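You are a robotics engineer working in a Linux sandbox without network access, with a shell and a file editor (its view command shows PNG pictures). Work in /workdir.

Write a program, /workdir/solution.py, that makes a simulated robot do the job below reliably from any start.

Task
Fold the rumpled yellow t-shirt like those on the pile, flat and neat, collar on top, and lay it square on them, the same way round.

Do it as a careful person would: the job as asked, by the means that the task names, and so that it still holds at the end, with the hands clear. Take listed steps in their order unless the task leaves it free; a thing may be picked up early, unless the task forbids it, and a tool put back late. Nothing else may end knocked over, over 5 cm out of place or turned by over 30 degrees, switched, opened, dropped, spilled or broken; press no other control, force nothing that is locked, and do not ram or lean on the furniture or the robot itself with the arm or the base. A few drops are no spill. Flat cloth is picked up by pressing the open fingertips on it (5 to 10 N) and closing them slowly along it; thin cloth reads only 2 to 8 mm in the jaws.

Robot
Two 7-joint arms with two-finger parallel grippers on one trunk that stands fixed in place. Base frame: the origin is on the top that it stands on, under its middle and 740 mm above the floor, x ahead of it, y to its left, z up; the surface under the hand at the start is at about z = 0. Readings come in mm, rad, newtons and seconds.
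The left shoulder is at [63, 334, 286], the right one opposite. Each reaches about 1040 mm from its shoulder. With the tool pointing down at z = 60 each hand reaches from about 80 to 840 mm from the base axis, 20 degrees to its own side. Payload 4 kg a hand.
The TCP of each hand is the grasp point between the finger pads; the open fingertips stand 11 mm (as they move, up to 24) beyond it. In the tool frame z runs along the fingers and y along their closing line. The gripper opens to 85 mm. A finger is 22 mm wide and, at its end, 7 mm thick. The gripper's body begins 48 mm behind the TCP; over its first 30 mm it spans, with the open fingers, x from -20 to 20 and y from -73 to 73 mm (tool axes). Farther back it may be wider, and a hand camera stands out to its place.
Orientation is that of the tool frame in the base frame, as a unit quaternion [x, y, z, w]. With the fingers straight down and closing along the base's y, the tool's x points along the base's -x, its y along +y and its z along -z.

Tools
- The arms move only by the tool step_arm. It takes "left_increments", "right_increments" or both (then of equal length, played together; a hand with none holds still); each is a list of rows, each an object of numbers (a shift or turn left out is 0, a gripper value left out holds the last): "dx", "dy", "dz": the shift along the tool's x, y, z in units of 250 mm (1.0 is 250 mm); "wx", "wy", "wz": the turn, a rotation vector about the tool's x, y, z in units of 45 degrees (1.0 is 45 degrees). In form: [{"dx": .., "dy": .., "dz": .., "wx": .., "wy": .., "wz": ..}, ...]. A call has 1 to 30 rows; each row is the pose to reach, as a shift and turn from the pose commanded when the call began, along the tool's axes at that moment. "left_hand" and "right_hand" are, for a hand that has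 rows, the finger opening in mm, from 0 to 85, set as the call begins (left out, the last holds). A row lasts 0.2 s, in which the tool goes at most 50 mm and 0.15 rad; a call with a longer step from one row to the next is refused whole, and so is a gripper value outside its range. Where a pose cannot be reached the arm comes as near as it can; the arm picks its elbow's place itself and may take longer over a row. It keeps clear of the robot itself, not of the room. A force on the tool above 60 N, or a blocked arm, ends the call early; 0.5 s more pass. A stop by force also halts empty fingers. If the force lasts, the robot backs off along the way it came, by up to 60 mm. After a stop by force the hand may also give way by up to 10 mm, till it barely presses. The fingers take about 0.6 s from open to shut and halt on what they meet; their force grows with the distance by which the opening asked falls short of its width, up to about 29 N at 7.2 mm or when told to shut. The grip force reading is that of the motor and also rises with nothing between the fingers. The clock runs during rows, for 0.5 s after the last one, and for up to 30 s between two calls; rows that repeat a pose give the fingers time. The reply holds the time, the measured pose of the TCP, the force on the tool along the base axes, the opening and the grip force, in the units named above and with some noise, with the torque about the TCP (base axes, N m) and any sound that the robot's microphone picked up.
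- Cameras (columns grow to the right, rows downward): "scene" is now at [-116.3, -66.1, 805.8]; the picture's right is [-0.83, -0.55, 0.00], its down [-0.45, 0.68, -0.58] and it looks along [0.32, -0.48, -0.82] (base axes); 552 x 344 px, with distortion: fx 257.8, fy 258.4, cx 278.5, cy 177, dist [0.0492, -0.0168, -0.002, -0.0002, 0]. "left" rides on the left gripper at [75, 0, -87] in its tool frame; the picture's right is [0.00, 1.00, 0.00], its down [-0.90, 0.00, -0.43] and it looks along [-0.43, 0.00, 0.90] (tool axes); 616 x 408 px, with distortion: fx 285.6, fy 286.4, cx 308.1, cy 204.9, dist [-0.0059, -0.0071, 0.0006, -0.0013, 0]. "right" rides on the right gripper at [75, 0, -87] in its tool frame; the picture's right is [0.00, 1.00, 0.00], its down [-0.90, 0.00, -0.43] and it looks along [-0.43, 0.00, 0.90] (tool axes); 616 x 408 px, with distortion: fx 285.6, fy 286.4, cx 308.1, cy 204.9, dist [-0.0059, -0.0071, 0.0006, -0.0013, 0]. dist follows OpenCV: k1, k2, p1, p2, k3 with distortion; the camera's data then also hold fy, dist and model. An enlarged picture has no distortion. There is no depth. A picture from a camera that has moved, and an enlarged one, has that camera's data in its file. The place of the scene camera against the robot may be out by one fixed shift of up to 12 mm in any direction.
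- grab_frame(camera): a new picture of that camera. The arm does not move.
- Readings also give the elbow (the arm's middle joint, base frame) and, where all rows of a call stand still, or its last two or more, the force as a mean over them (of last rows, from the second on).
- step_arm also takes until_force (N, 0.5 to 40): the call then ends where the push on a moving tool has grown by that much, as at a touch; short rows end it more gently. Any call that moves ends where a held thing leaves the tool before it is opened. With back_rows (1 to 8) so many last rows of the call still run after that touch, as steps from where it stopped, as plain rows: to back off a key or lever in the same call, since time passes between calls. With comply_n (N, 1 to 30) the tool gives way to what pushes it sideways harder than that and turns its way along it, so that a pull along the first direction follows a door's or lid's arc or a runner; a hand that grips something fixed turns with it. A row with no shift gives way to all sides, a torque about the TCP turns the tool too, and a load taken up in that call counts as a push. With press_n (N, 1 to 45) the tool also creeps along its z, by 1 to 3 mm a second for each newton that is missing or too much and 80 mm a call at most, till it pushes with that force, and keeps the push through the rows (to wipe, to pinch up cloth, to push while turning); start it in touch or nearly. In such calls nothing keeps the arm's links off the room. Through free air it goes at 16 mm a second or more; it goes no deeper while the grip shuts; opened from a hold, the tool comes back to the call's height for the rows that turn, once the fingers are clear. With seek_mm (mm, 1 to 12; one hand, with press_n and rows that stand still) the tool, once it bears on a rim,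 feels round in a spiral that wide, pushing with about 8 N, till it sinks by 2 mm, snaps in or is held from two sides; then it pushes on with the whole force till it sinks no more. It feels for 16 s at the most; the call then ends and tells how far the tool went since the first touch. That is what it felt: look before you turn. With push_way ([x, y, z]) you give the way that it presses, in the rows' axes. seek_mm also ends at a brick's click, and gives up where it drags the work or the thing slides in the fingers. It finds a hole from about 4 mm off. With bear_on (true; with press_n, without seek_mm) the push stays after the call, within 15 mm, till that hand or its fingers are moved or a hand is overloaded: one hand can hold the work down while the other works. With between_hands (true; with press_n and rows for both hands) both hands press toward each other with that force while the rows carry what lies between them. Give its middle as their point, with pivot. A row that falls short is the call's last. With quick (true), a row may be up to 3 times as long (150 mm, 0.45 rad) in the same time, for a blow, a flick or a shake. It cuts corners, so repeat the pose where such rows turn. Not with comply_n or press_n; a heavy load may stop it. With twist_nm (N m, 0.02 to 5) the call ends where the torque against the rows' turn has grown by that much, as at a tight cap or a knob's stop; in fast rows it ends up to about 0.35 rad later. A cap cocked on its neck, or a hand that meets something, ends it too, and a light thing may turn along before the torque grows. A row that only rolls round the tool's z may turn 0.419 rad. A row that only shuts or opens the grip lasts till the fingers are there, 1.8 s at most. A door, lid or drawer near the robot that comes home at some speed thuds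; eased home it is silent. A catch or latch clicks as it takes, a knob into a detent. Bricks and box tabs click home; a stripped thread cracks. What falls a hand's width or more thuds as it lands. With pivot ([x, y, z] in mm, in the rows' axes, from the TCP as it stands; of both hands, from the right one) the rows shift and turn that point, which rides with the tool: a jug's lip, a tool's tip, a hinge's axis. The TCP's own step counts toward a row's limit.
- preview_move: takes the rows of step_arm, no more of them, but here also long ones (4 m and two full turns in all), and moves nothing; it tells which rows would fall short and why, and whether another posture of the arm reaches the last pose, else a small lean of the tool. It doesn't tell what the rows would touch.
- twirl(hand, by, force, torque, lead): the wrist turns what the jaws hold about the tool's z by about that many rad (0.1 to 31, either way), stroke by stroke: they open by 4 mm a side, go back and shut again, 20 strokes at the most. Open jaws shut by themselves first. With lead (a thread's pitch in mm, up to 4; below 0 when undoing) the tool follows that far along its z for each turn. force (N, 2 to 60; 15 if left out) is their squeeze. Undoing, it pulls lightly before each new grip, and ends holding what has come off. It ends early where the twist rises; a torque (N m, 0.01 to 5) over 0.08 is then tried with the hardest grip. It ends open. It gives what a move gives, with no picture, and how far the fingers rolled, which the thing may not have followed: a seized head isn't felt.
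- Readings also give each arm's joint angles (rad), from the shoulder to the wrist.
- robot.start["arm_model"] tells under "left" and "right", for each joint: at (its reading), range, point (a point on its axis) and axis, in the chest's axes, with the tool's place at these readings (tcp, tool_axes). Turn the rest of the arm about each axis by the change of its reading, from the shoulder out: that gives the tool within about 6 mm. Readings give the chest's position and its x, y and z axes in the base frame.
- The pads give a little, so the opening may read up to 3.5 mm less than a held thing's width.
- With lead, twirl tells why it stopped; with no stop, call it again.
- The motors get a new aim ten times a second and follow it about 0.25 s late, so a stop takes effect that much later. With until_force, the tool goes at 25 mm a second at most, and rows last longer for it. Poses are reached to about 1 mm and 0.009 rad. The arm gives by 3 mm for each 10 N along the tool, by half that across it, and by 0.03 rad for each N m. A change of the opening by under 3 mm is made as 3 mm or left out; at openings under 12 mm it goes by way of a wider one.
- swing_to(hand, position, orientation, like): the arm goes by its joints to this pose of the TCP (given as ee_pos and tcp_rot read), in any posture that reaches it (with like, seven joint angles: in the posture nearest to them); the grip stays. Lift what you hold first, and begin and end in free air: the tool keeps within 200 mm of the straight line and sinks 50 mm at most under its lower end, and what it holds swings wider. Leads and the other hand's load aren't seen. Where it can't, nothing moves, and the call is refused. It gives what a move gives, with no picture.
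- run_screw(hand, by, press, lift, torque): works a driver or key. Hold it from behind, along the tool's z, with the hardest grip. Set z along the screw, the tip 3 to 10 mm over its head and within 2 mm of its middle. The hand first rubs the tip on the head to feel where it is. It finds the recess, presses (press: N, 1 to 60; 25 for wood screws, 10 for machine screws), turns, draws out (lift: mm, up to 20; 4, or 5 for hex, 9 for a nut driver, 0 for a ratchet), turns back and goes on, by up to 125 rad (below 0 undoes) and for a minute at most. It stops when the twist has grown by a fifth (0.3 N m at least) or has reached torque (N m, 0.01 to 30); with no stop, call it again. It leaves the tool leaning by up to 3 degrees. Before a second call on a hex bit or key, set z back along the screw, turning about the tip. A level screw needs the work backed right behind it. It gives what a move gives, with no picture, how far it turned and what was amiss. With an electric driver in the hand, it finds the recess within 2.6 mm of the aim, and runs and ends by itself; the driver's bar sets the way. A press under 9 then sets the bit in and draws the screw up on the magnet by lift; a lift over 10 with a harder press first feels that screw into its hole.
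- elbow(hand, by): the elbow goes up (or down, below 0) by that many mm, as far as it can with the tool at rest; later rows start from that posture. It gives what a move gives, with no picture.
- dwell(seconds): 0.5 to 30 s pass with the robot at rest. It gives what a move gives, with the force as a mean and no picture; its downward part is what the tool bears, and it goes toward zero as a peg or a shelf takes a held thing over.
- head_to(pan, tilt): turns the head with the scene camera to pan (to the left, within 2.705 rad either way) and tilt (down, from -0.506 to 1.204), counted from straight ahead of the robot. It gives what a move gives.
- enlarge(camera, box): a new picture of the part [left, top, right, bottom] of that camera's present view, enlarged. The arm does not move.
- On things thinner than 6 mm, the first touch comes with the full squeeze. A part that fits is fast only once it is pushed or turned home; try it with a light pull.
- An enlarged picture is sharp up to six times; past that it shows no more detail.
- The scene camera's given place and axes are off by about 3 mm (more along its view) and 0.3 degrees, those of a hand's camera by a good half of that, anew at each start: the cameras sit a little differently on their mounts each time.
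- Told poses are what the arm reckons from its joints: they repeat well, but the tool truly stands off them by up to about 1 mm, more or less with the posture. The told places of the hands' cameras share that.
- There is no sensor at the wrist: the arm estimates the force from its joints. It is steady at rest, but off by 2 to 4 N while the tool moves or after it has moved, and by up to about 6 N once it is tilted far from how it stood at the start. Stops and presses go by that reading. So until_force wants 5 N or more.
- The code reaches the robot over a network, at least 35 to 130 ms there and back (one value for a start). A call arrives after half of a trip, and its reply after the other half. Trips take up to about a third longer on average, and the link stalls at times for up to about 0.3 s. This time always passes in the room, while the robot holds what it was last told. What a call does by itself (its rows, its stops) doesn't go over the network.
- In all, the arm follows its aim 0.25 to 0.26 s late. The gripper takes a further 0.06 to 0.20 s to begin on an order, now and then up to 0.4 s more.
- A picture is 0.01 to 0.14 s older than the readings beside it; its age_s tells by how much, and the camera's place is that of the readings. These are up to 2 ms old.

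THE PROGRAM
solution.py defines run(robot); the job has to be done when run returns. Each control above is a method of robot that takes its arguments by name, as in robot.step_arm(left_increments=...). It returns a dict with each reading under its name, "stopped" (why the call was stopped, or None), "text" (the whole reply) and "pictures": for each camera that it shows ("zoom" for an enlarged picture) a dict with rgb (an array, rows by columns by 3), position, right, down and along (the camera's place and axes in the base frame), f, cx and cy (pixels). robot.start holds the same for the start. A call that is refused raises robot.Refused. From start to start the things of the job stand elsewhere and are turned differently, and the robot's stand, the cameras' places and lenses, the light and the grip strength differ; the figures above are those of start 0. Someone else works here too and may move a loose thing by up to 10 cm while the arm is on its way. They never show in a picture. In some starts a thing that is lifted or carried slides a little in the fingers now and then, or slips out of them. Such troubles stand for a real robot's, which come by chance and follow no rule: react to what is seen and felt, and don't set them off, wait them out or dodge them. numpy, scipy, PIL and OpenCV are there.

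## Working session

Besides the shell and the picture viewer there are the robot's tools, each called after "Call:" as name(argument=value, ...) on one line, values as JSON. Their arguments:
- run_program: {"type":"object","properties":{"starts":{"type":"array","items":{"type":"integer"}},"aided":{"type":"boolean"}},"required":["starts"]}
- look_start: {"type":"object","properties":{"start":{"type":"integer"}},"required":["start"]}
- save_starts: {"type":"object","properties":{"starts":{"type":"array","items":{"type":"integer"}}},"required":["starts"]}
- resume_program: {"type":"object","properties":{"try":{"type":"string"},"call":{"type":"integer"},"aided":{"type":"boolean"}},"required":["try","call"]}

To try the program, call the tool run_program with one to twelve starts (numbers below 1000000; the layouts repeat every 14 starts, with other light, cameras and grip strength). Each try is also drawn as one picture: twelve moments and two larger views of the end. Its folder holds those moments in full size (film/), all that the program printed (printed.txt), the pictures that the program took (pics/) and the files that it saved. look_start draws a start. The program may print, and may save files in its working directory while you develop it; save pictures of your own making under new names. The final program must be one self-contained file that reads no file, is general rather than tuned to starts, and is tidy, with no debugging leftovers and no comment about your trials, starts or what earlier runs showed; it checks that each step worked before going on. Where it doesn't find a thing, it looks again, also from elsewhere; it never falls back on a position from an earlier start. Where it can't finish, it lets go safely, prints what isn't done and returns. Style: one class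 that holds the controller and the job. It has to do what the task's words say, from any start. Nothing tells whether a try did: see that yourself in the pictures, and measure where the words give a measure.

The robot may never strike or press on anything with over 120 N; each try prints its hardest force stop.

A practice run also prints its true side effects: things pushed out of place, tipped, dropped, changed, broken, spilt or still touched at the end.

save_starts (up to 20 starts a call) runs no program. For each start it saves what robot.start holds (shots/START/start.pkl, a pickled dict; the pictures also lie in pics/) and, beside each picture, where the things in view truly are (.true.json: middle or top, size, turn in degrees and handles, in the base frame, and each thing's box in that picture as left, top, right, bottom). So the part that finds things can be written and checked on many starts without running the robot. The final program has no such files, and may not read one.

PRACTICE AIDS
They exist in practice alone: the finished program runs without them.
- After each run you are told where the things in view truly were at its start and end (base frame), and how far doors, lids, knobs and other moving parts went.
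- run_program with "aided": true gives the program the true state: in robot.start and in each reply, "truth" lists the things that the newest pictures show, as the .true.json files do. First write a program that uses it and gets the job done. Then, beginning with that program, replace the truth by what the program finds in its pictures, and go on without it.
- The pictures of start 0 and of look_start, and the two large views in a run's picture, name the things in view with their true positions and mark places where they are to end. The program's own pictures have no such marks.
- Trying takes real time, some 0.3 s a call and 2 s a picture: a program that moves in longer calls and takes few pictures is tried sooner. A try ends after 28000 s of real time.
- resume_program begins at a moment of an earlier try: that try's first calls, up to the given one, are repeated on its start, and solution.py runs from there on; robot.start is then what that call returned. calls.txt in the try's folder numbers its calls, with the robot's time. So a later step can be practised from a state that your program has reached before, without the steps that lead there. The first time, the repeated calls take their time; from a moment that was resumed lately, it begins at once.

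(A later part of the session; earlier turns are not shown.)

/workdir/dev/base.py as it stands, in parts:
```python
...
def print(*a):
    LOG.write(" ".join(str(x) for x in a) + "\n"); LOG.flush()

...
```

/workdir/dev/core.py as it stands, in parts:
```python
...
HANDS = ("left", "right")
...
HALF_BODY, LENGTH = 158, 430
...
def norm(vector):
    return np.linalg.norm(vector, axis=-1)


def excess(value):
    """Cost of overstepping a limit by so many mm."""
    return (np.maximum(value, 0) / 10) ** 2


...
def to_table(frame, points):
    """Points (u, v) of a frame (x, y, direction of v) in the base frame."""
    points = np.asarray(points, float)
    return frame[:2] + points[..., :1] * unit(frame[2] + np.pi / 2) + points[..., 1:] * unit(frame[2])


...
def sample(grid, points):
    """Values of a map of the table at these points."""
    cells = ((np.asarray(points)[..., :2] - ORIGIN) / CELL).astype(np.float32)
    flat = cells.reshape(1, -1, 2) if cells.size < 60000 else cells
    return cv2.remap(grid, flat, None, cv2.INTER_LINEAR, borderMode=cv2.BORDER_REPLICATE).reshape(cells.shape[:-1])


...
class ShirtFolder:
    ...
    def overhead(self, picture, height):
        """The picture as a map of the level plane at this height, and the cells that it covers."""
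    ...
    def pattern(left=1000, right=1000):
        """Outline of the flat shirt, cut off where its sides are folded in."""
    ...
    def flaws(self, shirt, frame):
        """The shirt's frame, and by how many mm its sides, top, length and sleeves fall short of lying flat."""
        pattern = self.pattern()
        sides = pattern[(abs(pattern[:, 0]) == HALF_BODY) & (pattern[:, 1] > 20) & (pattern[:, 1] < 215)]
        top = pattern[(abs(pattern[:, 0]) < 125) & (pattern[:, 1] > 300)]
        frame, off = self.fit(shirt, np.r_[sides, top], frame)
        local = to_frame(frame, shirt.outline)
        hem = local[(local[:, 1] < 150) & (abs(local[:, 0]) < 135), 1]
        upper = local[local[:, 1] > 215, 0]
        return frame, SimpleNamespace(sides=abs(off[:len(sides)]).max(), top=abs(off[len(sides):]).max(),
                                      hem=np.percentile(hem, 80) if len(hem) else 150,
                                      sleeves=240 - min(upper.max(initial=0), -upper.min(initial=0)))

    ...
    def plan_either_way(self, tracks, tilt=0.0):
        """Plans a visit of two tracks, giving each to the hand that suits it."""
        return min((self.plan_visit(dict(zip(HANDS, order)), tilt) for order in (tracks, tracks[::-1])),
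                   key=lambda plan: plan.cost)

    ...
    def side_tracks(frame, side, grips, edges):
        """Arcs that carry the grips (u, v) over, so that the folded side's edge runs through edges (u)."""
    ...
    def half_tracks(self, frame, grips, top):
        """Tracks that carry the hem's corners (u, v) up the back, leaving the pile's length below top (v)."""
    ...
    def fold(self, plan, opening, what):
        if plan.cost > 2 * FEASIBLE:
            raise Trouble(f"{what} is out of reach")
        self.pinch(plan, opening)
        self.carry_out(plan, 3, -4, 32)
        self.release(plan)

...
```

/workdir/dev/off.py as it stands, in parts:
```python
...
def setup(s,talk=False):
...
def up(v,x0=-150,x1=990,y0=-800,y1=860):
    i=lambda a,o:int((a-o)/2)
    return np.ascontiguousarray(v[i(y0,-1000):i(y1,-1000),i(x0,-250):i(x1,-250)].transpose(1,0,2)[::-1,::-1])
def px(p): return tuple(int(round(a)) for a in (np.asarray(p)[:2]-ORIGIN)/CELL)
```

```bash
cd /workdir; sed -n 760,1069p dev/core.py
```

```text
    def hem_grips(self, frame, hem):
        return [self.tip_grip(tip) for tip in hem], 38, 18

    def shoulder_grips(self, shirt, frame):
        local = to_frame(frame, shirt.outline)
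        points = [local[np.argmin(abs(local[:, 0] - s * 140) - 0.3 * local[:, 1])] - (s * 5, 12) for s in (1, -1)]
        return [(*to_table(frame, p), TOUCH_Z, frame[2] + s * 0.45) for s, p in zip((1, -1), points)], 32, 8

    def drag(self):
        return 0

    def lay_face_down(self, grips, opening, slack, by_hem, face_up, stretch):
        """Lifts the opened shirt by its hem or shoulders, left grip first, and lays it face down.

        Tells whether it is now on the working place; None if the grips are out of reach.
        """
        wanted = grips[::-1] if face_up else grips
        plan = self.plan_lift(*wanted, slack)
        direct = plan.cost < 0.6 * FEASIBLE
        if not direct:
            other = self.plan_lift(*wanted[::-1], slack)
            direct = plan.cost < other.cost
            plan = plan if direct else other
        if plan.cost > FEASIBLE:
            return None
        span = self.lift(plan, opening, 15 * stretch)
        if direct and by_hem:
            end, collar = to_table(self.work, (0, 14)), self.work[2]
            stations = [(*p, collar + np.pi / 2, span) for p in self.slope(end, collar + np.pi, LENGTH, self.drag())]
            self.finish_lay(self.plan_lay(self.pair_tracks({h: self.here(h) for h in HANDS}, stations)),
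                            to_table(self.work, (0, 220)))
            return True
        angles = np.linspace(0.1, np.pi - 0.1, 11) if direct else np.array([-0.25, 0, 0.15, np.pi - 0.15, np.pi, np.pi + 0.25])
        headings = angles + np.pi / 2 * (1 if direct == by_hem else -1)
        self.lay_down(span, LENGTH if by_hem else 390, list(zip(angles, headings)), 0 if by_hem else 1)
        return False

    def flat_enough(self, flaws, lift):
        slack = max(lift - 6, 0)
        return (flaws.sides < 12 + slack and flaws.top < 12 + slack and flaws.hem < 16 + 4 * slack
                and flaws.sleeves < 45 + 3 * slack)

    def spread_out(self):
        """Lifts and lays the shirt until it lies flat, face down, on the working place."""
        last, placed = None, False
        for lift in range(LIFTS):
            shirt = self.find_shirt()
            tips = self.tips(shirt)
            likeness, hem = self.find_hem(shirt, tips)
            try:
                if likeness > 0.75:
                    gap, face_up = hem[0].point - hem[1].point, shirt.ink > 1500
                    frame, flaws = self.flaws(shirt, np.array([*(hem[1].point + gap / 2), bearing(gap) - np.pi / 2]))
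                    if placed and shirt.ink < 300 and self.flat_enough(flaws, lift):
                        return shirt, frame
                    if last == "hem" or (face_up and flaws.top < 30 and last != "shoulders"):
                        last = "shoulders"
                        placed = self.lay_face_down(*self.shoulder_grips(shirt, frame), False, face_up, flaws.top > 15)
                    else:
                        last = "hem"
                        placed = self.lay_face_down(*self.hem_grips(frame, hem), True, face_up, norm(gap) < 300)
                    if placed is not None:
                        continue
                plan, placed = self.choose_pair(tips, None if last == "tip" else self.released), False
                if plan is None or last is None:
                    last = "tip"
                    self.draw_out(shirt)
                else:
                    last = "pair"
                    span, angles = self.lift(plan, 38, 6), np.pi / 2 + np.linspace(-1.2, 1.2, 9)
                    self.lay_down(span, 330 if span > 430 else 420, [(a, a + s * np.pi / 2) for a in angles for s in (1, -1)])
            except Trouble as trouble:
                print(f"{trouble}; trying again")
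                self.let_go()
                last, placed = "tip" if last != "tip" else None, False
        raise Trouble("the shirt would not lie flat")

    def choose_pair(self, tips, held):
        """Plans the next lift of a shirt whose hem does not show: by its ends, or else by a fresh tip."""
        pairs = []
        for a, b in itertools.combinations(tips, 2):
            span = norm(a.point - b.point)
            if held is None:
                merit = span / 4 if span > 300 else -np.inf
            else:
                across = unit(bearing(held[0] - held[1]) + np.pi / 2)
                old, fresh = sorted((a, b), key=lambda tip: abs((tip.point - held[0]) @ across))
                merit = abs((fresh.point - held[0]) @ across) / 4 - abs(span - 340) / 12 if span > 220 else -np.inf
                merit += 25 * (norm(held - old.point).min() < 60)
            if merit > -np.inf:
                pairs.append((merit - 80 * (a.fill + b.fill) + 8 * self.random.random(), a, b))
        plans = [(merit, self.plan_lift(*map(self.tip_grip, order))) for merit, a, b in sorted(pairs, key=lambda pair: -pair[0])[:4]
                 for order in ((a, b), (b, a))]
        plans = [(plan.cost / 4 - merit, plan) for merit, plan in plans if plan.cost < FEASIBLE]
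        return min(plans, key=lambda option: option[0])[1] if plans else None

    # -------------------------------------------------------------------- folding

    def plan_either_way(self, tracks, tilt=0.0):
        """Plans a visit of two tracks, giving each to the hand that suits it."""
        return min((self.plan_visit(dict(zip(HANDS, order)), tilt) for order in (tracks, tracks[::-1])),
                   key=lambda plan: plan.cost)

    @staticmethod
    def side_tracks(frame, side, grips, edges):
        """Arcs that carry the grips (u, v) over, so that the folded side's edge runs through edges (u)."""
        tracks = []
        for (u, v), edge in zip(grips, edges):
            crease = edge - side * 5
            arm = abs(u - crease)
            arc = [(arm, TOUCH_Z), (0.8 * arm, 26 + 0.45 * arm), (0.1 * arm, 26 + 0.8 * arm),
                   (-0.6 * arm, 34 + 0.45 * arm), (8 - arm, 35)]
            tracks.append([(*to_table(frame, (crease + side * out, v)), z, frame[2] + side * np.pi / 2) for out, z in arc])
        return tracks

    def half_tracks(self, frame, grips, top):
        """Tracks that carry the hem's corners (u, v) up the back, leaving the pile's length below top (v)."""
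        crease = top - self.pile.size[1] - 10
        tracks = []
        for u, v in grips:
            arm = crease - v
            arc = [(v, TOUCH_Z), (crease - 10, TOUCH_Z + 0.9 * arm), (crease + arm - 25, 80), (crease + arm, 48)]
            tracks.append([(*to_table(frame, (u, along)), z, frame[2] + np.pi) for along, z in arc])
        return tracks

    def choose_work_place(self):
        """Picks where the shirt is spread out: on bare table, with every fold in easy reach."""
        blurred = cv2.GaussianBlur(np.minimum(self.floor_cost, 60), (0, 0), 65)
        self.work_middle = self.cells.reshape(-1, 2)[np.argmin(blurred)]
        pattern, half = self.pattern(), self.pile.size[0] / 2
        hems = self.cells[::10, ::10][self.floor_cost[::10, ::10] < 5]
        places = []
        for angle in np.linspace(-1.5, 1.5, 13):
            points = hems[:, None] + to_table(np.array([0, 0, angle]), pattern)
            costs = np.minimum(sample(self.floor_cost, points), 200).mean(1)
            costs += 0.1 * (norm(points.mean(1) - self.work_middle) / 100) ** 2
            for _ in range(3):
                best = np.argmin(costs)
                places.append((costs[best], np.array([*hems[best], angle])))
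                costs = costs + 1e3 * (norm(hems - hems[best]) < 35)
        best = np.inf
        for floor, frame in sorted(places, key=lambda place: place[0]):
            cost = 25 * floor + 4 * abs(frame[2])
            moves = [(self.half_tracks(frame, [(half - 16, 14), (16 - half, 14)], LENGTH), 0.1)]
            moves += [(self.side_tracks(frame, s, [(s * 142, 18), (s * 222, 318)], [s * half] * 2), 0) for s in (1, -1)]
            moves.append(([[(*to_table(frame, (s * 144, v)), z, frame[2] + s * np.pi / 2) for v, z in ((14, 30), (450, 430))]
                           for s in (1, -1)], 0))
            for tracks, tilt in moves:
                if cost < best:
                    cost += self.plan_either_way(tracks, tilt).cost
            if cost < best:
                best, self.work = cost, frame

    @staticmethod
    def extreme(local, way):
        """The point of an outline that lies farthest that way."""
        reach = local @ way / norm(np.asarray(way, float))
        return local[reach > reach.max() - 2].mean(0)

    @staticmethod
    def edge(local, side, low, high):
        """Where the outline runs on one side (u), between two values of v."""
        band = local[(local[:, 1] > low) & (local[:, 1] < high) & (side * local[:, 0] > 0), 0]
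        if not len(band):
            raise Trouble("the shirt has lost its shape")
        return np.median(band)

    def fold(self, plan, opening, what):
        if plan.cost > 2 * FEASIBLE:
            raise Trouble(f"{what} is out of reach")
        self.pinch(plan, opening)
        self.carry_out(plan, 3, -4, 32)
        self.release(plan)

    def fold_sides(self, shirt, frame):
        """Folds both sides, with their sleeves, onto the back; returns the strip and its frame."""
        half = self.pile.size[0] / 2
        for side in (1, -1):
            local = to_frame(frame, shirt.outline)
            hem = self.extreme(local[local[:, 1] < 100], (side, -1)) + [-side * 15, 17]
            tip = self.extreme(local[local[:, 1] > 200], (side, 0.3)) - [side * 17, 5]
            sleeves = [tip] + [local[np.argmin(abs(local[:, 0] - side * u) - 0.3 * local[:, 1])] - (0, 18)
                               for u in np.arange(side * tip[0] - 25, 160, -22)]
            edges = [side * half] * 2
            if side < 0:
                edges = [(self.edge(local, 1, *band) - 3 * half) / 2 for band in ((30, 100), (280, 360))]
            plans = [self.plan_either_way(self.side_tracks(frame, side, [hem, grip], edges)) for grip in sleeves]
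            self.fold(plans[np.argmin([plan.cost + 15 * i for i, plan in enumerate(plans)])], 26, "the side")
            pattern = self.pattern(half, half if side < 0 else 1000)
            self.shirt_at = to_table(frame, pattern).mean(0)
            shirt = self.find_shirt(8)
            frame = self.fit(shirt, pattern[abs(pattern[:, 0]) <= HALF_BODY], frame)[0]
            if (side * to_frame(frame, shirt.outline)[:, 0]).max() > half + 30:
                raise Trouble("a side fold did not hold")
        return shirt, frame

    def fold_in_half(self, strip, frame):
        """Folds the hem up over the back; returns the packet, still face down, and its frame."""
        local = to_frame(frame, strip.outline)
        hem = np.median(local[(local[:, 1] < 60) & (abs(local[:, 0]) < 80), 1])
        grips = [(self.edge(local, side, hem + 15, hem + 70) - side * 17, hem + 14) for side in (1, -1)]
        self.fold(self.plan_either_way(self.half_tracks(frame, grips, local[:, 1].max()), 0.1), 38, "the hem")
        self.shirt_at = to_table(frame, (0, LENGTH - self.pile.size[1] / 2))
        return self.check_packet(frame[2])

    def check_packet(self, toward):
        packet = self.find_shirt(16, 400)
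        frame, size = self.packet_frame(packet, toward)
        if abs(size - self.pile.size).max() > 40 or packet.squareness < 0.8:
            raise Trouble("the folded shirt is not neat")
        return packet, frame

    # ------------------------------------------------------------------- stacking

    def tow(self, frame, corner, reach=102):
        """Track on which a packet, pulled by one corner of its folded end, trails onto the pile.

        corner is that corner's direction from the collar's, and reach the grip's distance from
        the packet's middle. Returns the track and a cost for its bends and for what it crosses.
        """
        trail = 198
        first = frame[2] + corner
        last = first + wrap(self.pile.frame[2] + corner - first)
        start = frame[:2] + (reach - trail) * unit(first)
        end = self.pile.frame[:2] + (reach + 8 - trail) * unit(last)
        t, pull = np.linspace(0, 1, 11)[:, None], norm(end - start)
        weights = np.hstack([2 * t ** 3 - 3 * t ** 2 + 1, t ** 3 - 2 * t ** 2 + t, 3 * t ** 2 - 2 * t ** 3, t ** 3 - t ** 2])
        slopes = np.hstack([6 * t ** 2 - 6 * t, 3 * t ** 2 - 4 * t + 1, 6 * t - 6 * t ** 2, 3 * t ** 2 - 2 * t])
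        anchors = np.array([start, pull * unit(first), end, pull * unit(last)])
        heading = first + np.unwrap(wrap(bearing(slopes @ anchors) - first))
        grip = weights @ anchors + trail * unit(heading)
        steering = abs(wrap(bearing(np.diff(grip, axis=0)) - (heading[1:] + heading[:-1]) / 2))
        left = norm(grip - grip[-1])
        z = np.minimum(45 + 0.4 * norm(grip - grip[0]), self.pile.top + np.minimum(42 + 0.7 * left, 82))
        z[0] = TOUCH_Z
        crossed = np.maximum(60 - sample(self.room, grip - reach * unit(heading)), 0).mean() * pull / 450
        return np.c_[grip, z, heading], 150 * (steering ** 2).mean() + 30 * steering.max() ** 2 + crossed / 4 + pull / 100

    def turn_over(self, packet, frame):
        """Hangs the packet from its folded end and lays it down face up, lined up with the pile."""
        local, (width, length) = to_frame(frame, packet.outline), self.pile.size
        starts = []
        for side in (1, -1):
            u = self.edge(local, side, local[:, 1].min() + 20, local[:, 1].min() + 70) - side * 16
            starts.append((*to_table(frame, (u, local[abs(local[:, 0] - u) < 10, 1].min() + 17)), TOUCH_Z, frame[2] + np.pi))
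        starts = dict(zip(HANDS, starts))
        grasp, span = np.add(*starts.values())[:2] / 2, norm(np.subtract(*starts.values())[:2])
        angle = np.pi / 2 + wrap(bearing(np.subtract(*starts.values())) - np.pi / 2)
        slant = np.pi - np.arctan2(width, length)
        outline = np.array(list(itertools.product((-1, 0, 1), repeat=2))) * self.pile.size / 2
        places = []
        for turn in np.linspace(-1.5, 1.5, 16):
            collar = angle + np.pi / 2 + turn
            if abs(wrap(collar - self.pile.frame[2])) < 1.0:
                for middle in self.cells[::15, ::15][self.floor_cost[::15, ::15] < 1]:
                    place = np.array([*middle, collar])
                    floor = sample(self.floor_cost, to_table(place, outline)).mean()
                    if floor < 8:
                        places.append((floor + min(self.tow(place, s * slant)[1] for s in (1, -1)), place, turn))
        best, tried = None, []
        for cost, place, turn in sorted(places, key=lambda option: option[0]):
            if len(tried) < 24 and all(norm((place - other) * [1, 1, 200]) > 55 for other in tried):
                tried.append(place)
                end, back = to_table(place, (0, 20 - length / 2)), unit(place[2])
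                stations = [(*(grasp + out * unit(angle - np.pi / 2)), z, angle, span) for out, z in ((15, 80), (125, 290))]
                stations += [(*(end + out * back), z, angle + turn, span)
                             for out, z in ((265, 300), (235, 245), (190, 215), (15, 55), (0, 42))]
                plan = self.plan_visit(self.pair_tracks(starts, stations), 0.12)
                if best is None or cost + plan.cost / 3 < best[0]:
                    best = cost + plan.cost / 3, plan, place
        if best is None:
            raise Trouble("there is no room to turn the shirt over")
        self.fold(best[1], 44, "the folded end")
        self.shirt_at = best[2][:2]
        packet, frame = self.check_packet(best[2][2])
        if packet.emblem is None:
            raise Trouble("the folded shirt does not lie face up")
        return packet, frame

    def stack(self, packet, frame):
        """Tows the packet by a corner onto the pile."""
        local, options = to_frame(frame, packet.outline), []
        for side, h in itertools.product((1, -1), HANDS):
            corner = self.extreme(local, (side, -1))
            track, cost = self.tow(frame, np.arctan2(*corner), norm(corner) - 22)
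            plan = self.plan_visit({h: track}, tall=self.pile.top + 15)
            options.append((cost + plan.cost / 3, plan))
        self.fold(min(options, key=lambda option: option[0])[1], 50, "the corner")
        self.shirt_at = self.pile.frame[:2]

    def do_job(self):
        self.withdraw()
        self.survey()
        self.choose_work_place()
        for attempt in range(3):
            try:
                strip = self.fold_sides(*self.spread_out())
                packet = self.turn_over(*self.fold_in_half(*strip))
                self.locate_pile(self.pile.frame[:2])
                self.stack(*packet)
                self.look_at(self.pile.frame[:2], 400, 130)
                return
            except Trouble as trouble:
                print(trouble)
                self.let_go()


def run(robot):
    ShirtFolder(robot).do_job()
```

```bash
cd /workdir; cat dev/wrap.py; cat dev/mk2.sh; cat dev/shots.py; cat dev/near.py; cat dev/off.py; cat dev/t5.py; cat dev/t4.py; nproc; free -g
```

```text
# ---------------------------------------------------------------- development only
import time as _time, traceback as _tb, pickle as _pk
np.set_printoptions(precision=2, suppress=True, linewidth=220)
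_LOG = open("log.txt", "w")
_T0 = _time.time()
def log(*a):
    _LOG.write(" ".join(str(x) for x in a) + "\n"); _LOG.flush()


class Spy:
    def __init__(self, robot):
        self._r, self.start, self.Refused, self.n, self.t, self.pics = robot, robot.start, robot.Refused, 0, 0, 0
    def __getattr__(self, name):
        def call(**k):
            self.n += 1
            try:
                r = getattr(self._r, name)(**k)
            except self.Refused as e:
                log("  REFUSED", name, str(e)[:400]); raise
            if "left_ee_pos" in r:
                self.t = r["time"]
                hs = [h for h in HANDS if h + "_increments" in k or k.get("hand") == h]
                opt = {a: b for a, b in k.items() if not a.endswith("_increments") and a not in ("position", "orientation", "like")}
                log(f"  #{self.n} [{r['time']:.1f}] {name[:4]}", len(k.get(hs[0] + "_increments", [])) if hs else "", opt,
                    *(f"|{h[0]} {np.round(r[h+'_ee_pos']).astype(int).tolist()} F={r[h+'_ft_force']} w={r[h+'_width']} g={r[h+'_gripper_force']} j={np.round(r[h+'_joint angles'],1).tolist()}" for h in hs),
                    ("STOPPED " + str(r["stopped"])) if r["stopped"] else "")
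                note = [l for l in r["text"].split("\n") if not l.startswith(("left_", "right_", "time", "chest", "head", "left joints", "right joints", "stops so far"))]
                if note: log("    NOTE", str(note)[:500])
            elif r.get("pictures"):
                log(f"  #{self.n} picture", k)
                t = r.get("truth")
                if t:
                    t = t["things"] if isinstance(t, dict) else t
                    for o in t:
                        if o["name"] == "yellow t-shirt" and o.get("own_corners"):
                            log("    TRUTH", np.array(o["own_corners"], int).tolist(), np.array(o["neck"], int).tolist(), o.get("lies_open"), o.get("top_z"))
                        elif o["name"].startswith("folded") and o.get("centre"):
                            log("    TRUTH pile", o["centre"], o["yaw"])
            return r
        return call


def _brief(x):
    if isinstance(x, SimpleNamespace):
        return "{" + " ".join(f"{k}={_brief(v)}" for k, v in vars(x).items() if k in ("cost", "point", "fill", "area", "middle", "squareness", "ink", "box", "sides", "top", "hem", "sleeves")) + "}"
    if isinstance(x, (tuple, list)):
        return "(" + ", ".join(_brief(v) for v in x[:9]) + ")"
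    if isinstance(x, np.ndarray):
        return str(x) if x.size < 13 else f"arr(max {abs(x).max():.0f})"
    if isinstance(x, dict):
        return "dict"
    return f"{x:.2f}" if isinstance(x, (float, np.floating)) else str(x)


def _traced(name):
    plain = getattr(ShirtFolder, name)
    static = isinstance(ShirtFolder.__dict__[name], staticmethod)
    def method(self, *a, **k):
        if name not in QUIET: log(f"[{self.robot.t:.0f}s {_time.time() - _T0:.0f}r] > {name}", _brief(a))
        try:
            out = plain(*a, **k) if static else plain(self, *a, **k)
        except Trouble as e:
            log("  TROUBLE in", name, e); raise
        if out is not None: log(f"   < {name}", _brief(out))
        if name == "find_shirt": self.shot(out)
        if name in ("survey", "choose_work_place", "locate_pile"):
            log("   state", self.pile, self.work, self.work_middle)
        if name == "choose_work_place":
            _pk.dump({k: getattr(self, k) for k in ("pile", "work", "work_middle")}, open("state.pkl", "wb"))
            cv2.imwrite("room.png", np.clip(self.room + 128, 0, 255).astype(np.uint8))
        if name in ("pinch", "finish_lay"): log("   poses", {h: p[a[0].marks[3 if name == "pinch" else -4]] for h, p in a[0].poses.items()})
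        return out
    return method


class Dev(ShirtFolder):
    shots = 0
    def shot(self, thing):
        self.shots += 1
        v = thing.view.astype(np.uint8).copy()
        px = lambda p: tuple(int(round(a)) for a in (np.asarray(p)[:2] - ORIGIN) / CELL)
        for p in thing.outline[::3]: v[px(p)[::-1]] = (255, 255, 255)
        for t in ShirtFolder.tips(thing): cv2.line(v, px(t.point), px(t.point + 25 * unit(t.line)), (255, 0, 0), 1)
        for h in HANDS:
            cv2.circle(v, px(self.shoulder[h]), 23, (0, 255, 255), 1)
        cv2.circle(v, px((0, 0)), 25, (0, 255, 255), 1)
        cx, cy = px(thing.middle)
        v = cv2.getRectSubPix(v, (340, 340), (cx, cy)).transpose(1, 0, 2)[::-1, ::-1, ::-1].copy()
        cv2.putText(v, f"{self.shots} t={self.robot.t:.0f} #{self.robot.n} {np.round(thing.middle).astype(int)}", (3, 13), 0, 0.42, (255, 255, 255))
        cv2.imwrite(f"shot{self.shots:02d}.png", v)


QUIET = ("tips", "find_hem", "flaws", "fit", "plan_lift")
for _name in ("survey locate_pile choose_work_place find_shirt tips find_hem flaws draw_out lay_face_down choose_pair pinch lift lay_down finish_lay "
              "let_go spread_out fold_sides fold_in_half check_packet turn_over stack fold inspect correct").split():
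    if _name in ShirtFolder.__dict__:
        setattr(Dev, _name, _traced(_name))


def run(robot):
    try:
        job(Dev(Spy(robot)))
    except BaseException:
        log(_tb.format_exc()); print(_tb.format_exc().splitlines()[-1])
    log("END", _time.time() - _T0)


#!/bin/bash
# usage: mk2.sh <<< 'def job(f): ...'
cd /workdir; python3 - <<'P' > solution.py
s=open('dev/core.py').read()
print(s[:s.index("\n\ndef run(robot)")]+open('dev/wrap.py').read())
P
cat >> solution.py; python3 -m py_compile solution.py
import sys,glob,cv2,numpy as np
rows=[]
sc=float(sys.argv[1]); cols=int(sys.argv[2])
for d in sys.argv[3:]:
    fs=sorted(glob.glob(f'/workdir/runs/{d}/shot*.png'))
    ims=[cv2.resize(cv2.imread(f),None,fx=sc,fy=sc,interpolation=cv2.INTER_AREA) for f in fs]
    if not ims: continue
    cv2.putText(ims[0],d,(3,ims[0].shape[0]-6),0,0.5,(0,255,255),1)
    while len(ims)%cols: ims.append(np.zeros_like(ims[0]))
    rows+=[np.hstack(ims[i:i+cols]) for i in range(0,len(ims),cols)]
cv2.imwrite('/workdir/v/s.png',np.vstack(rows))
import sys,re; sys.path.insert(0,'/workdir/dev')
from viz import *
# usage: near.py cols res run:shot ...
def shot(run,k,res=1.0,half=300,z=5):
    fs=[x for x in sorted(glob.glob(f'/workdir/runs/{run}/pics/*.png')) if '000_' not in x]
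    L=open(f'/workdir/runs/{run}/log.txt').read().split('\n'); n=-1; hits=[]
    for l in L:
        if ' picture ' in l: n+=1
        if '< find_shirt' in l: hits.append((n,np.array(re.search(r'middle=\[([^\]]*)\]',l).group(1).split(),float)))
    n,m=hits[k-1]
    return ortho(load(fs[n]),m[0]-half,m[0]+half,m[1]-half,m[1]+half,z=z,res=res,grid=False)
if __name__=='__main__':
    a=[x.split(':') for x in sys.argv[4:]]
    sheet([shot(r,int(k),float(sys.argv[2]),int(sys.argv[3])) for r,k in a],int(sys.argv[1]),'/workdir/v/s.png',sys.argv[4:])
import sys,pickle,time; sys.path.insert(0,'/workdir/dev')
from viz import *
import core
from core import *
np.set_printoptions(precision=2,suppress=True,linewidth=200)
class Fake:
    def __init__(s,n): s.start=pickle.load(open(f'/workdir/shots/{n%14}/start.pkl','rb'))
    def dwell(s,**k): return s.start
def setup(s,talk=False):
    f=ShirtFolder(Fake(s))
    pic=load(sorted(glob.glob(f'/workdir/runs/009_start{s}/pics/*_scene.png'))[-1])
    th=f.yellow_things(pic,30)
    if talk: print(s,[(np.round(t.middle),int(t.area),round(float(t.squareness),2),t.ink) for t in th])
    pile=max(th,key=lambda t:t.ink); heap=min(th,key=lambda t:t.ink)
    fr,size=f.packet_frame(pile,bearing(np.array(pile.box[0])-pile.emblem))
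    tr=json.load(open(f'/workdir/shots/{s}/pics/000_scene.true.json'))['things']
    fr[:2]=[o for o in tr if o['name'].startswith('folded')][0]['centre'][:2]
    f.pile=SimpleNamespace(frame=fr,size=np.array([189.,229]),top=42)
    if talk: print(fr,size)
    f.map_table(pic,heap); f.shirt_at=heap.middle
    return f,heap,pic
def up(v,x0=-150,x1=990,y0=-800,y1=860):
    i=lambda a,o:int((a-o)/2)
    return np.ascontiguousarray(v[i(y0,-1000):i(y1,-1000),i(x0,-250):i(x1,-250)].transpose(1,0,2)[::-1,::-1])
def px(p): return tuple(int(round(a)) for a in (np.asarray(p)[:2]-ORIGIN)/CELL)
import sys,re; sys.path.insert(0,'dev')
from off import *
def state(run,k):
    s=int(run.split('start')[1]); f=ShirtFolder(Fake(s if s%14 in (0,4,11,2,5,7,1,3,9) else 0))
    st=pickle.load(open(f'runs/{run}/state.pkl','rb')); vars(f).update(st)
    f.room=cv2.imread(f'runs/{run}/room.png',0).astype(np.float32)-128
    fs=[x for x in sorted(glob.glob(f'/workdir/runs/{run}/pics/*.png')) if '000_' not in x]
    n=-1; hits=[]
    for l in open(f'/workdir/runs/{run}/log.txt'):
        if ' picture ' in l: n+=1
        if '< find_shirt' in l: hits.append(n)
    if k>len(hits): return f,None
    t=f.yellow_things(load(fs[hits[k-1]]),5,f.pile_cells(22))[0]; t.depth=depth_map(t.mask)
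    return f,t
if __name__=='__main__':
  for s in (0,2,11,7,1,3,9):
    for k in range(3,9):
        f,t=state(f'024_start{s}',k); like,hem=f.find_hem(t,f.tips(t))
        if like>0.75:
            gap=hem[0].point-hem[1].point
            fr,fl=f.flaws(t,np.array([*(hem[1].point+gap/2),bearing(gap)-np.pi/2]))
            print(s,k,'like %.2f span %.0f ink %.0f'%(like,norm(gap),t.ink),{a:round(float(b)) for a,b in vars(fl).items()},to_frame(fr,np.array(f.shoulder_grips(t,fr)[0])[:,:2]).round().tolist())
        else: print(s,k,'no hem',like)
import sys; sys.path.insert(0,'dev')
from off import *
for s in map(int,sys.argv[1:]):
    f,heap,pic=setup(s)
    t=time.time(); f.choose_work_place(); fr=f.work; half=94.5
    cs=[f.plan_either_way(f.side_tracks(fr,sd,[(sd*142,18),(sd*222,318)],[sd*half]*2)).cost for sd in (1,-1)]+[f.plan_either_way(f.half_tracks(fr,[(half-16,14),(16-half,14)],LENGTH),0.1).cost]
    P=to_table(fr,f.pattern())
    print(s,'work',f.work,f.work_middle,round(time.time()-t,1),np.array(cs),sample(f.room,P).min(),norm(P).min())
2
               total        used        free      shared  buff/cache   available
Mem:               3           0           3           0           0           3
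Swap:              0           0           0
```

```bash
cd /workdir; rm -f v/s.png; python3 dev/shots.py 0.62 9 024_start{0,2,11,7,1,3,9,4}; ls runs | tail -20
```

```text
022_start10
022_start11
022_start12
022_start2
022_start3
022_start4
022_start5
022_start6
022_start7
022_start9
023_start0
023_start2
024_start0
024_start1
024_start11
024_start2
024_start3
024_start4
024_start7
024_start9
```

View /workdir/v/s.png

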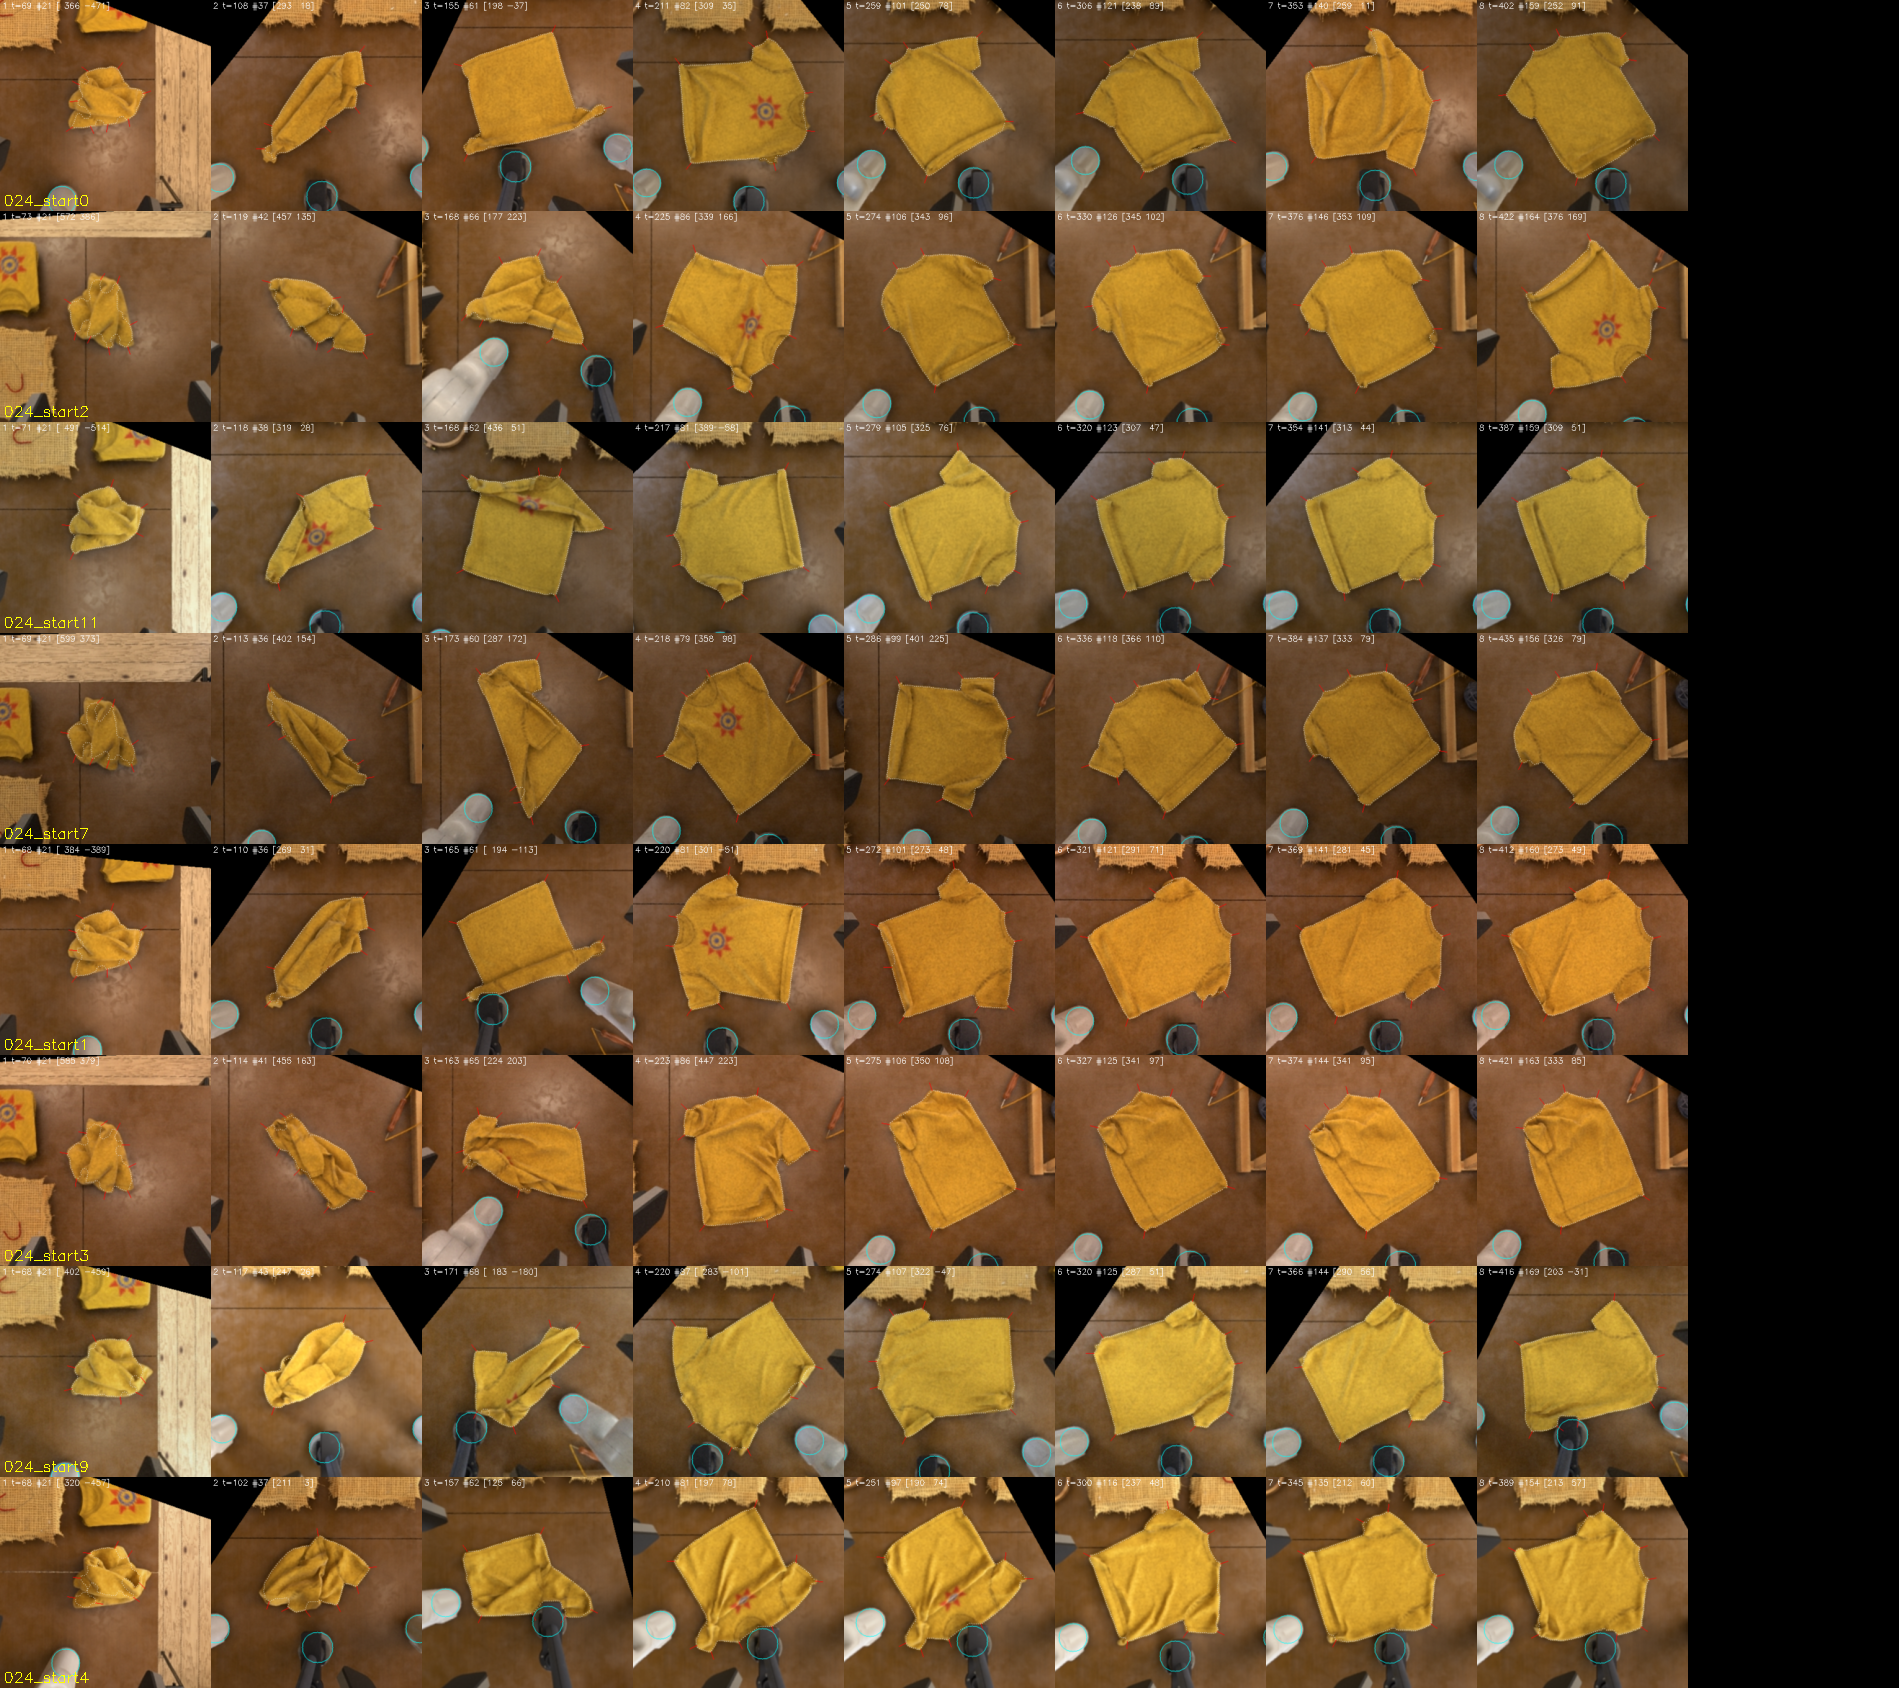

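View /workdir/start0/pics/000_scene.png

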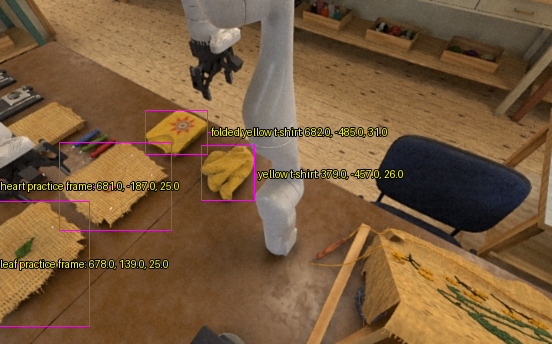

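```bash
cd /workdir; python3 - <<'E'
s=open('dev/core.py').read()
s=s.replace("(pattern[:, 1] > 20) & (pattern[:, 1] < 215)]","(pattern[:, 1] > 65) & (pattern[:, 1] < 215)]")
s=s.replace("flaws.sleeves < 45 + 3 * slack","flaws.sleeves < 55 + 2 * slack")
old=s[s.index("        best = np.inf\n        for floor, frame in sorted(places"):s.index("    @staticmethod\n    def extreme")]
new='''        best = np.inf
        for floor, frame in sorted(places, key=lambda place: place[0]):
            cost = 25 * floor + 4 * abs(frame[2])
            for step_cost in self.work_costs(frame):
                cost += step_cost
                if cost > best:
                    break
            else:
                best, self.work = cost, frame
            if 25 * floor > best:
                return

    def work_costs(self, frame):
        """Costs of the folds and of the last lay, for a shirt in this frame."""
        half = self.pile.size[0] / 2
        yield self.plan_either_way(self.half_tracks(frame, [(half - 16, 14), (16 - half, 14)], LENGTH), 0.1).cost
        for s in (1, -1):
            yield self.plan_side(frame, s, (s * 142, 18), [(s * 222, 318), (s * 175, 345)], [s * half] * 2).cost
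        yield self.plan_either_way([[(*to_table(frame, (s * 144, v)), z, frame[2] + s * np.pi / 2)
                                     for v, z in ((14, 30), (450, 430))] for s in (1, -1)]).cost

    def plan_side(self, frame, side, hem, sleeves, edges):
        """Plans a side fold; the sleeve is gripped as far out as the reach allows."""
        best = None
        for sleeve in sleeves:
            loss = 0.6 * abs(sleeve[0] - sleeves[0][0])
            if best is None or loss < best.cost:
                plan = self.plan_either_way(self.side_tracks(frame, side, [hem, sleeve], edges))
                plan.cost += loss
                best = plan if best is None or plan.cost < best.cost else best
        return best

'''
s=s.replace(old,new)
s=s.replace('''            plans = [self.plan_either_way(self.side_tracks(frame, side, [hem, grip], edges)) for grip in sleeves]
            self.fold(plans[np.argmin([plan.cost + 15 * i for i, plan in enumerate(plans)])], 26, "the side")
''','''            self.fold(self.plan_side(frame, side, hem, sleeves, edges), 26, "the side")
''')
s=s.replace("        pattern, half = self.pattern(), self.pile.size[0] / 2\n        hems","        pattern = self.pattern()\n        hems")
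open('dev/core.py','w').write(s)
E
python3 dev/t4.py 0 4 11 2 7
```

```text
0 work [ 290.  -200.     1.5] [300.   6.] 67.6 [  7.69 479.36   8.78] 7.5625 123.63850695656657
4 work [230.  160.   -1.5] [254.   2.] 38.4 [2584.27   21.54   13.41] -35.93692 82.88347135525765
11 work [ 230.   -200.      1.25] [350.  -2.] 74.2 [8.54 6.57 9.3 ] 46.385464 123.36108477557138
2 work [190.   20.    0.5] [396. 128.] 70.5 [ 8.71 12.07 20.67] 21.772675 176.34025976008567
7 work [170.   20.    0.5] [396. 138.] 70.5 [ 4.11  9.95 26.63] 20.871124 158.77814578337944
```

```bash
cd /workdir; cat > dev/t6.py <<'E'
import sys; sys.path.insert(0,'dev')
from off import *
f,heap,pic=setup(4)
v=f.overhead(pic,0)[0].astype(np.uint8).copy()
v[abs(f.room)<2]=(255,0,0)
for fr,c in (((230,160,-1.5),(255,255,0)),((170,220,-1.25),(0,255,0)),((200,-170,1.5),(0,255,255))):
    fr=np.array(fr,float)
    print(fr,[round(c) for c in f.work_costs(fr)],np.minimum(sample(f.floor_cost,to_table(fr,f.pattern())),200).mean())
    for p in to_table(fr,f.pattern()): cv2.circle(v,px(p),1,c,-1)
for h in HANDS: cv2.circle(v,px(f.shoulder[h]),23,(0,255,255),1)
cv2.circle(v,px((0,0)),25,(0,255,255),1)
cv2.imwrite('v/s.png',up(v)[...,::-1])
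E
rm -f v/s.png; python3 dev/t6.py
```

```text
[230.  160.   -1.5] [13, 187, 22, 22] 4.181066
[170.   220.    -1.25] [13, 1277, 29, 258] 3.2217698
[ 200.  -170.     1.5] [14, 31, 44, 35] 4.9503727
```

View /workdir/v/s.png

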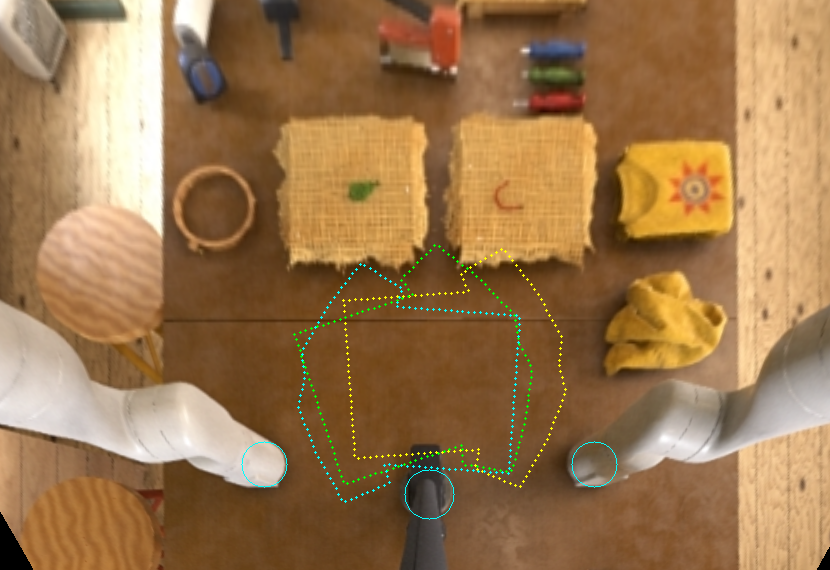

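```bash
cd /workdir; python3 - <<'E'
s=open('dev/core.py').read()
old=s[s.index("        pattern = self.pattern()\n        hems"):s.index("    def work_costs")]
new='''        pattern, grips = self.pattern(), [(s * u, v) for s in (1, -1) for u, v in ((142, 18), (175, 345))]
        hems = self.cells[::8, ::8][self.floor_cost[::8, ::8] < 5]
        places = []
        for angle in np.linspace(-1.5, 1.5, 13):
            points, pinches = (hems[:, None] + to_table(np.array([0, 0, angle]), part) for part in (pattern, grips))
            costs = 25 * np.minimum(sample(self.floor_cost, points), 200).mean(1) + 4 * abs(angle)
            costs += 2.5 * (norm(points.mean(1) - self.work_middle) / 100) ** 2
            cramped = (8 * excess(55 - sample(self.room, pinches)) + excess(165 - norm(pinches))).sum(1)
            for _ in range(3):
                best = np.argmin(costs + cramped)
                places.append((costs[best] + cramped[best], costs[best], np.array([*hems[best], angle])))
                cramped = cramped + 1e4 * (norm(hems - hems[best]) < 35)
        best = np.inf
        for _, cost, frame in sorted(places, key=lambda place: place[0])[:14]:
            for step_cost in self.work_costs(frame):
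                cost += step_cost
                if cost > best:
                    break
            else:
                best, self.work = cost, frame

'''
s=s.replace(old,new)
open('dev/core.py','w').write(s)
E
sed -i 's/cs=\[.*/cs=list(f.work_costs(fr))/' dev/t4.py; python3 dev/t4.py 0 4 11 2 7
```

```text
0 work [ 294.  -200.     1.5] [300.   6.] 28.4 [ 8.72  7.48 35.88 15.07] 3.5625 127.1485874111406
4 work [ 214.  -200.     1.5] [254.   2.] 23.0 [11.42 42.85 59.3  18.31] -17.673792 62.8745959122514
11 work [278.   216.    -1.25] [350.  -2.] 36.1 [12.78 19.9   7.88 11.14] 29.749807 173.95046514423012
2 work [230.   24.    0.5] [396. 128.] 34.9 [20.38  5.08  9.97 23.78] 25.560272 213.35690753949876
7 work [214.     8.     0.75] [396. 138.] 32.1 [15.94  4.66  7.09 26.65] 38.511555 162.09708066597156
```

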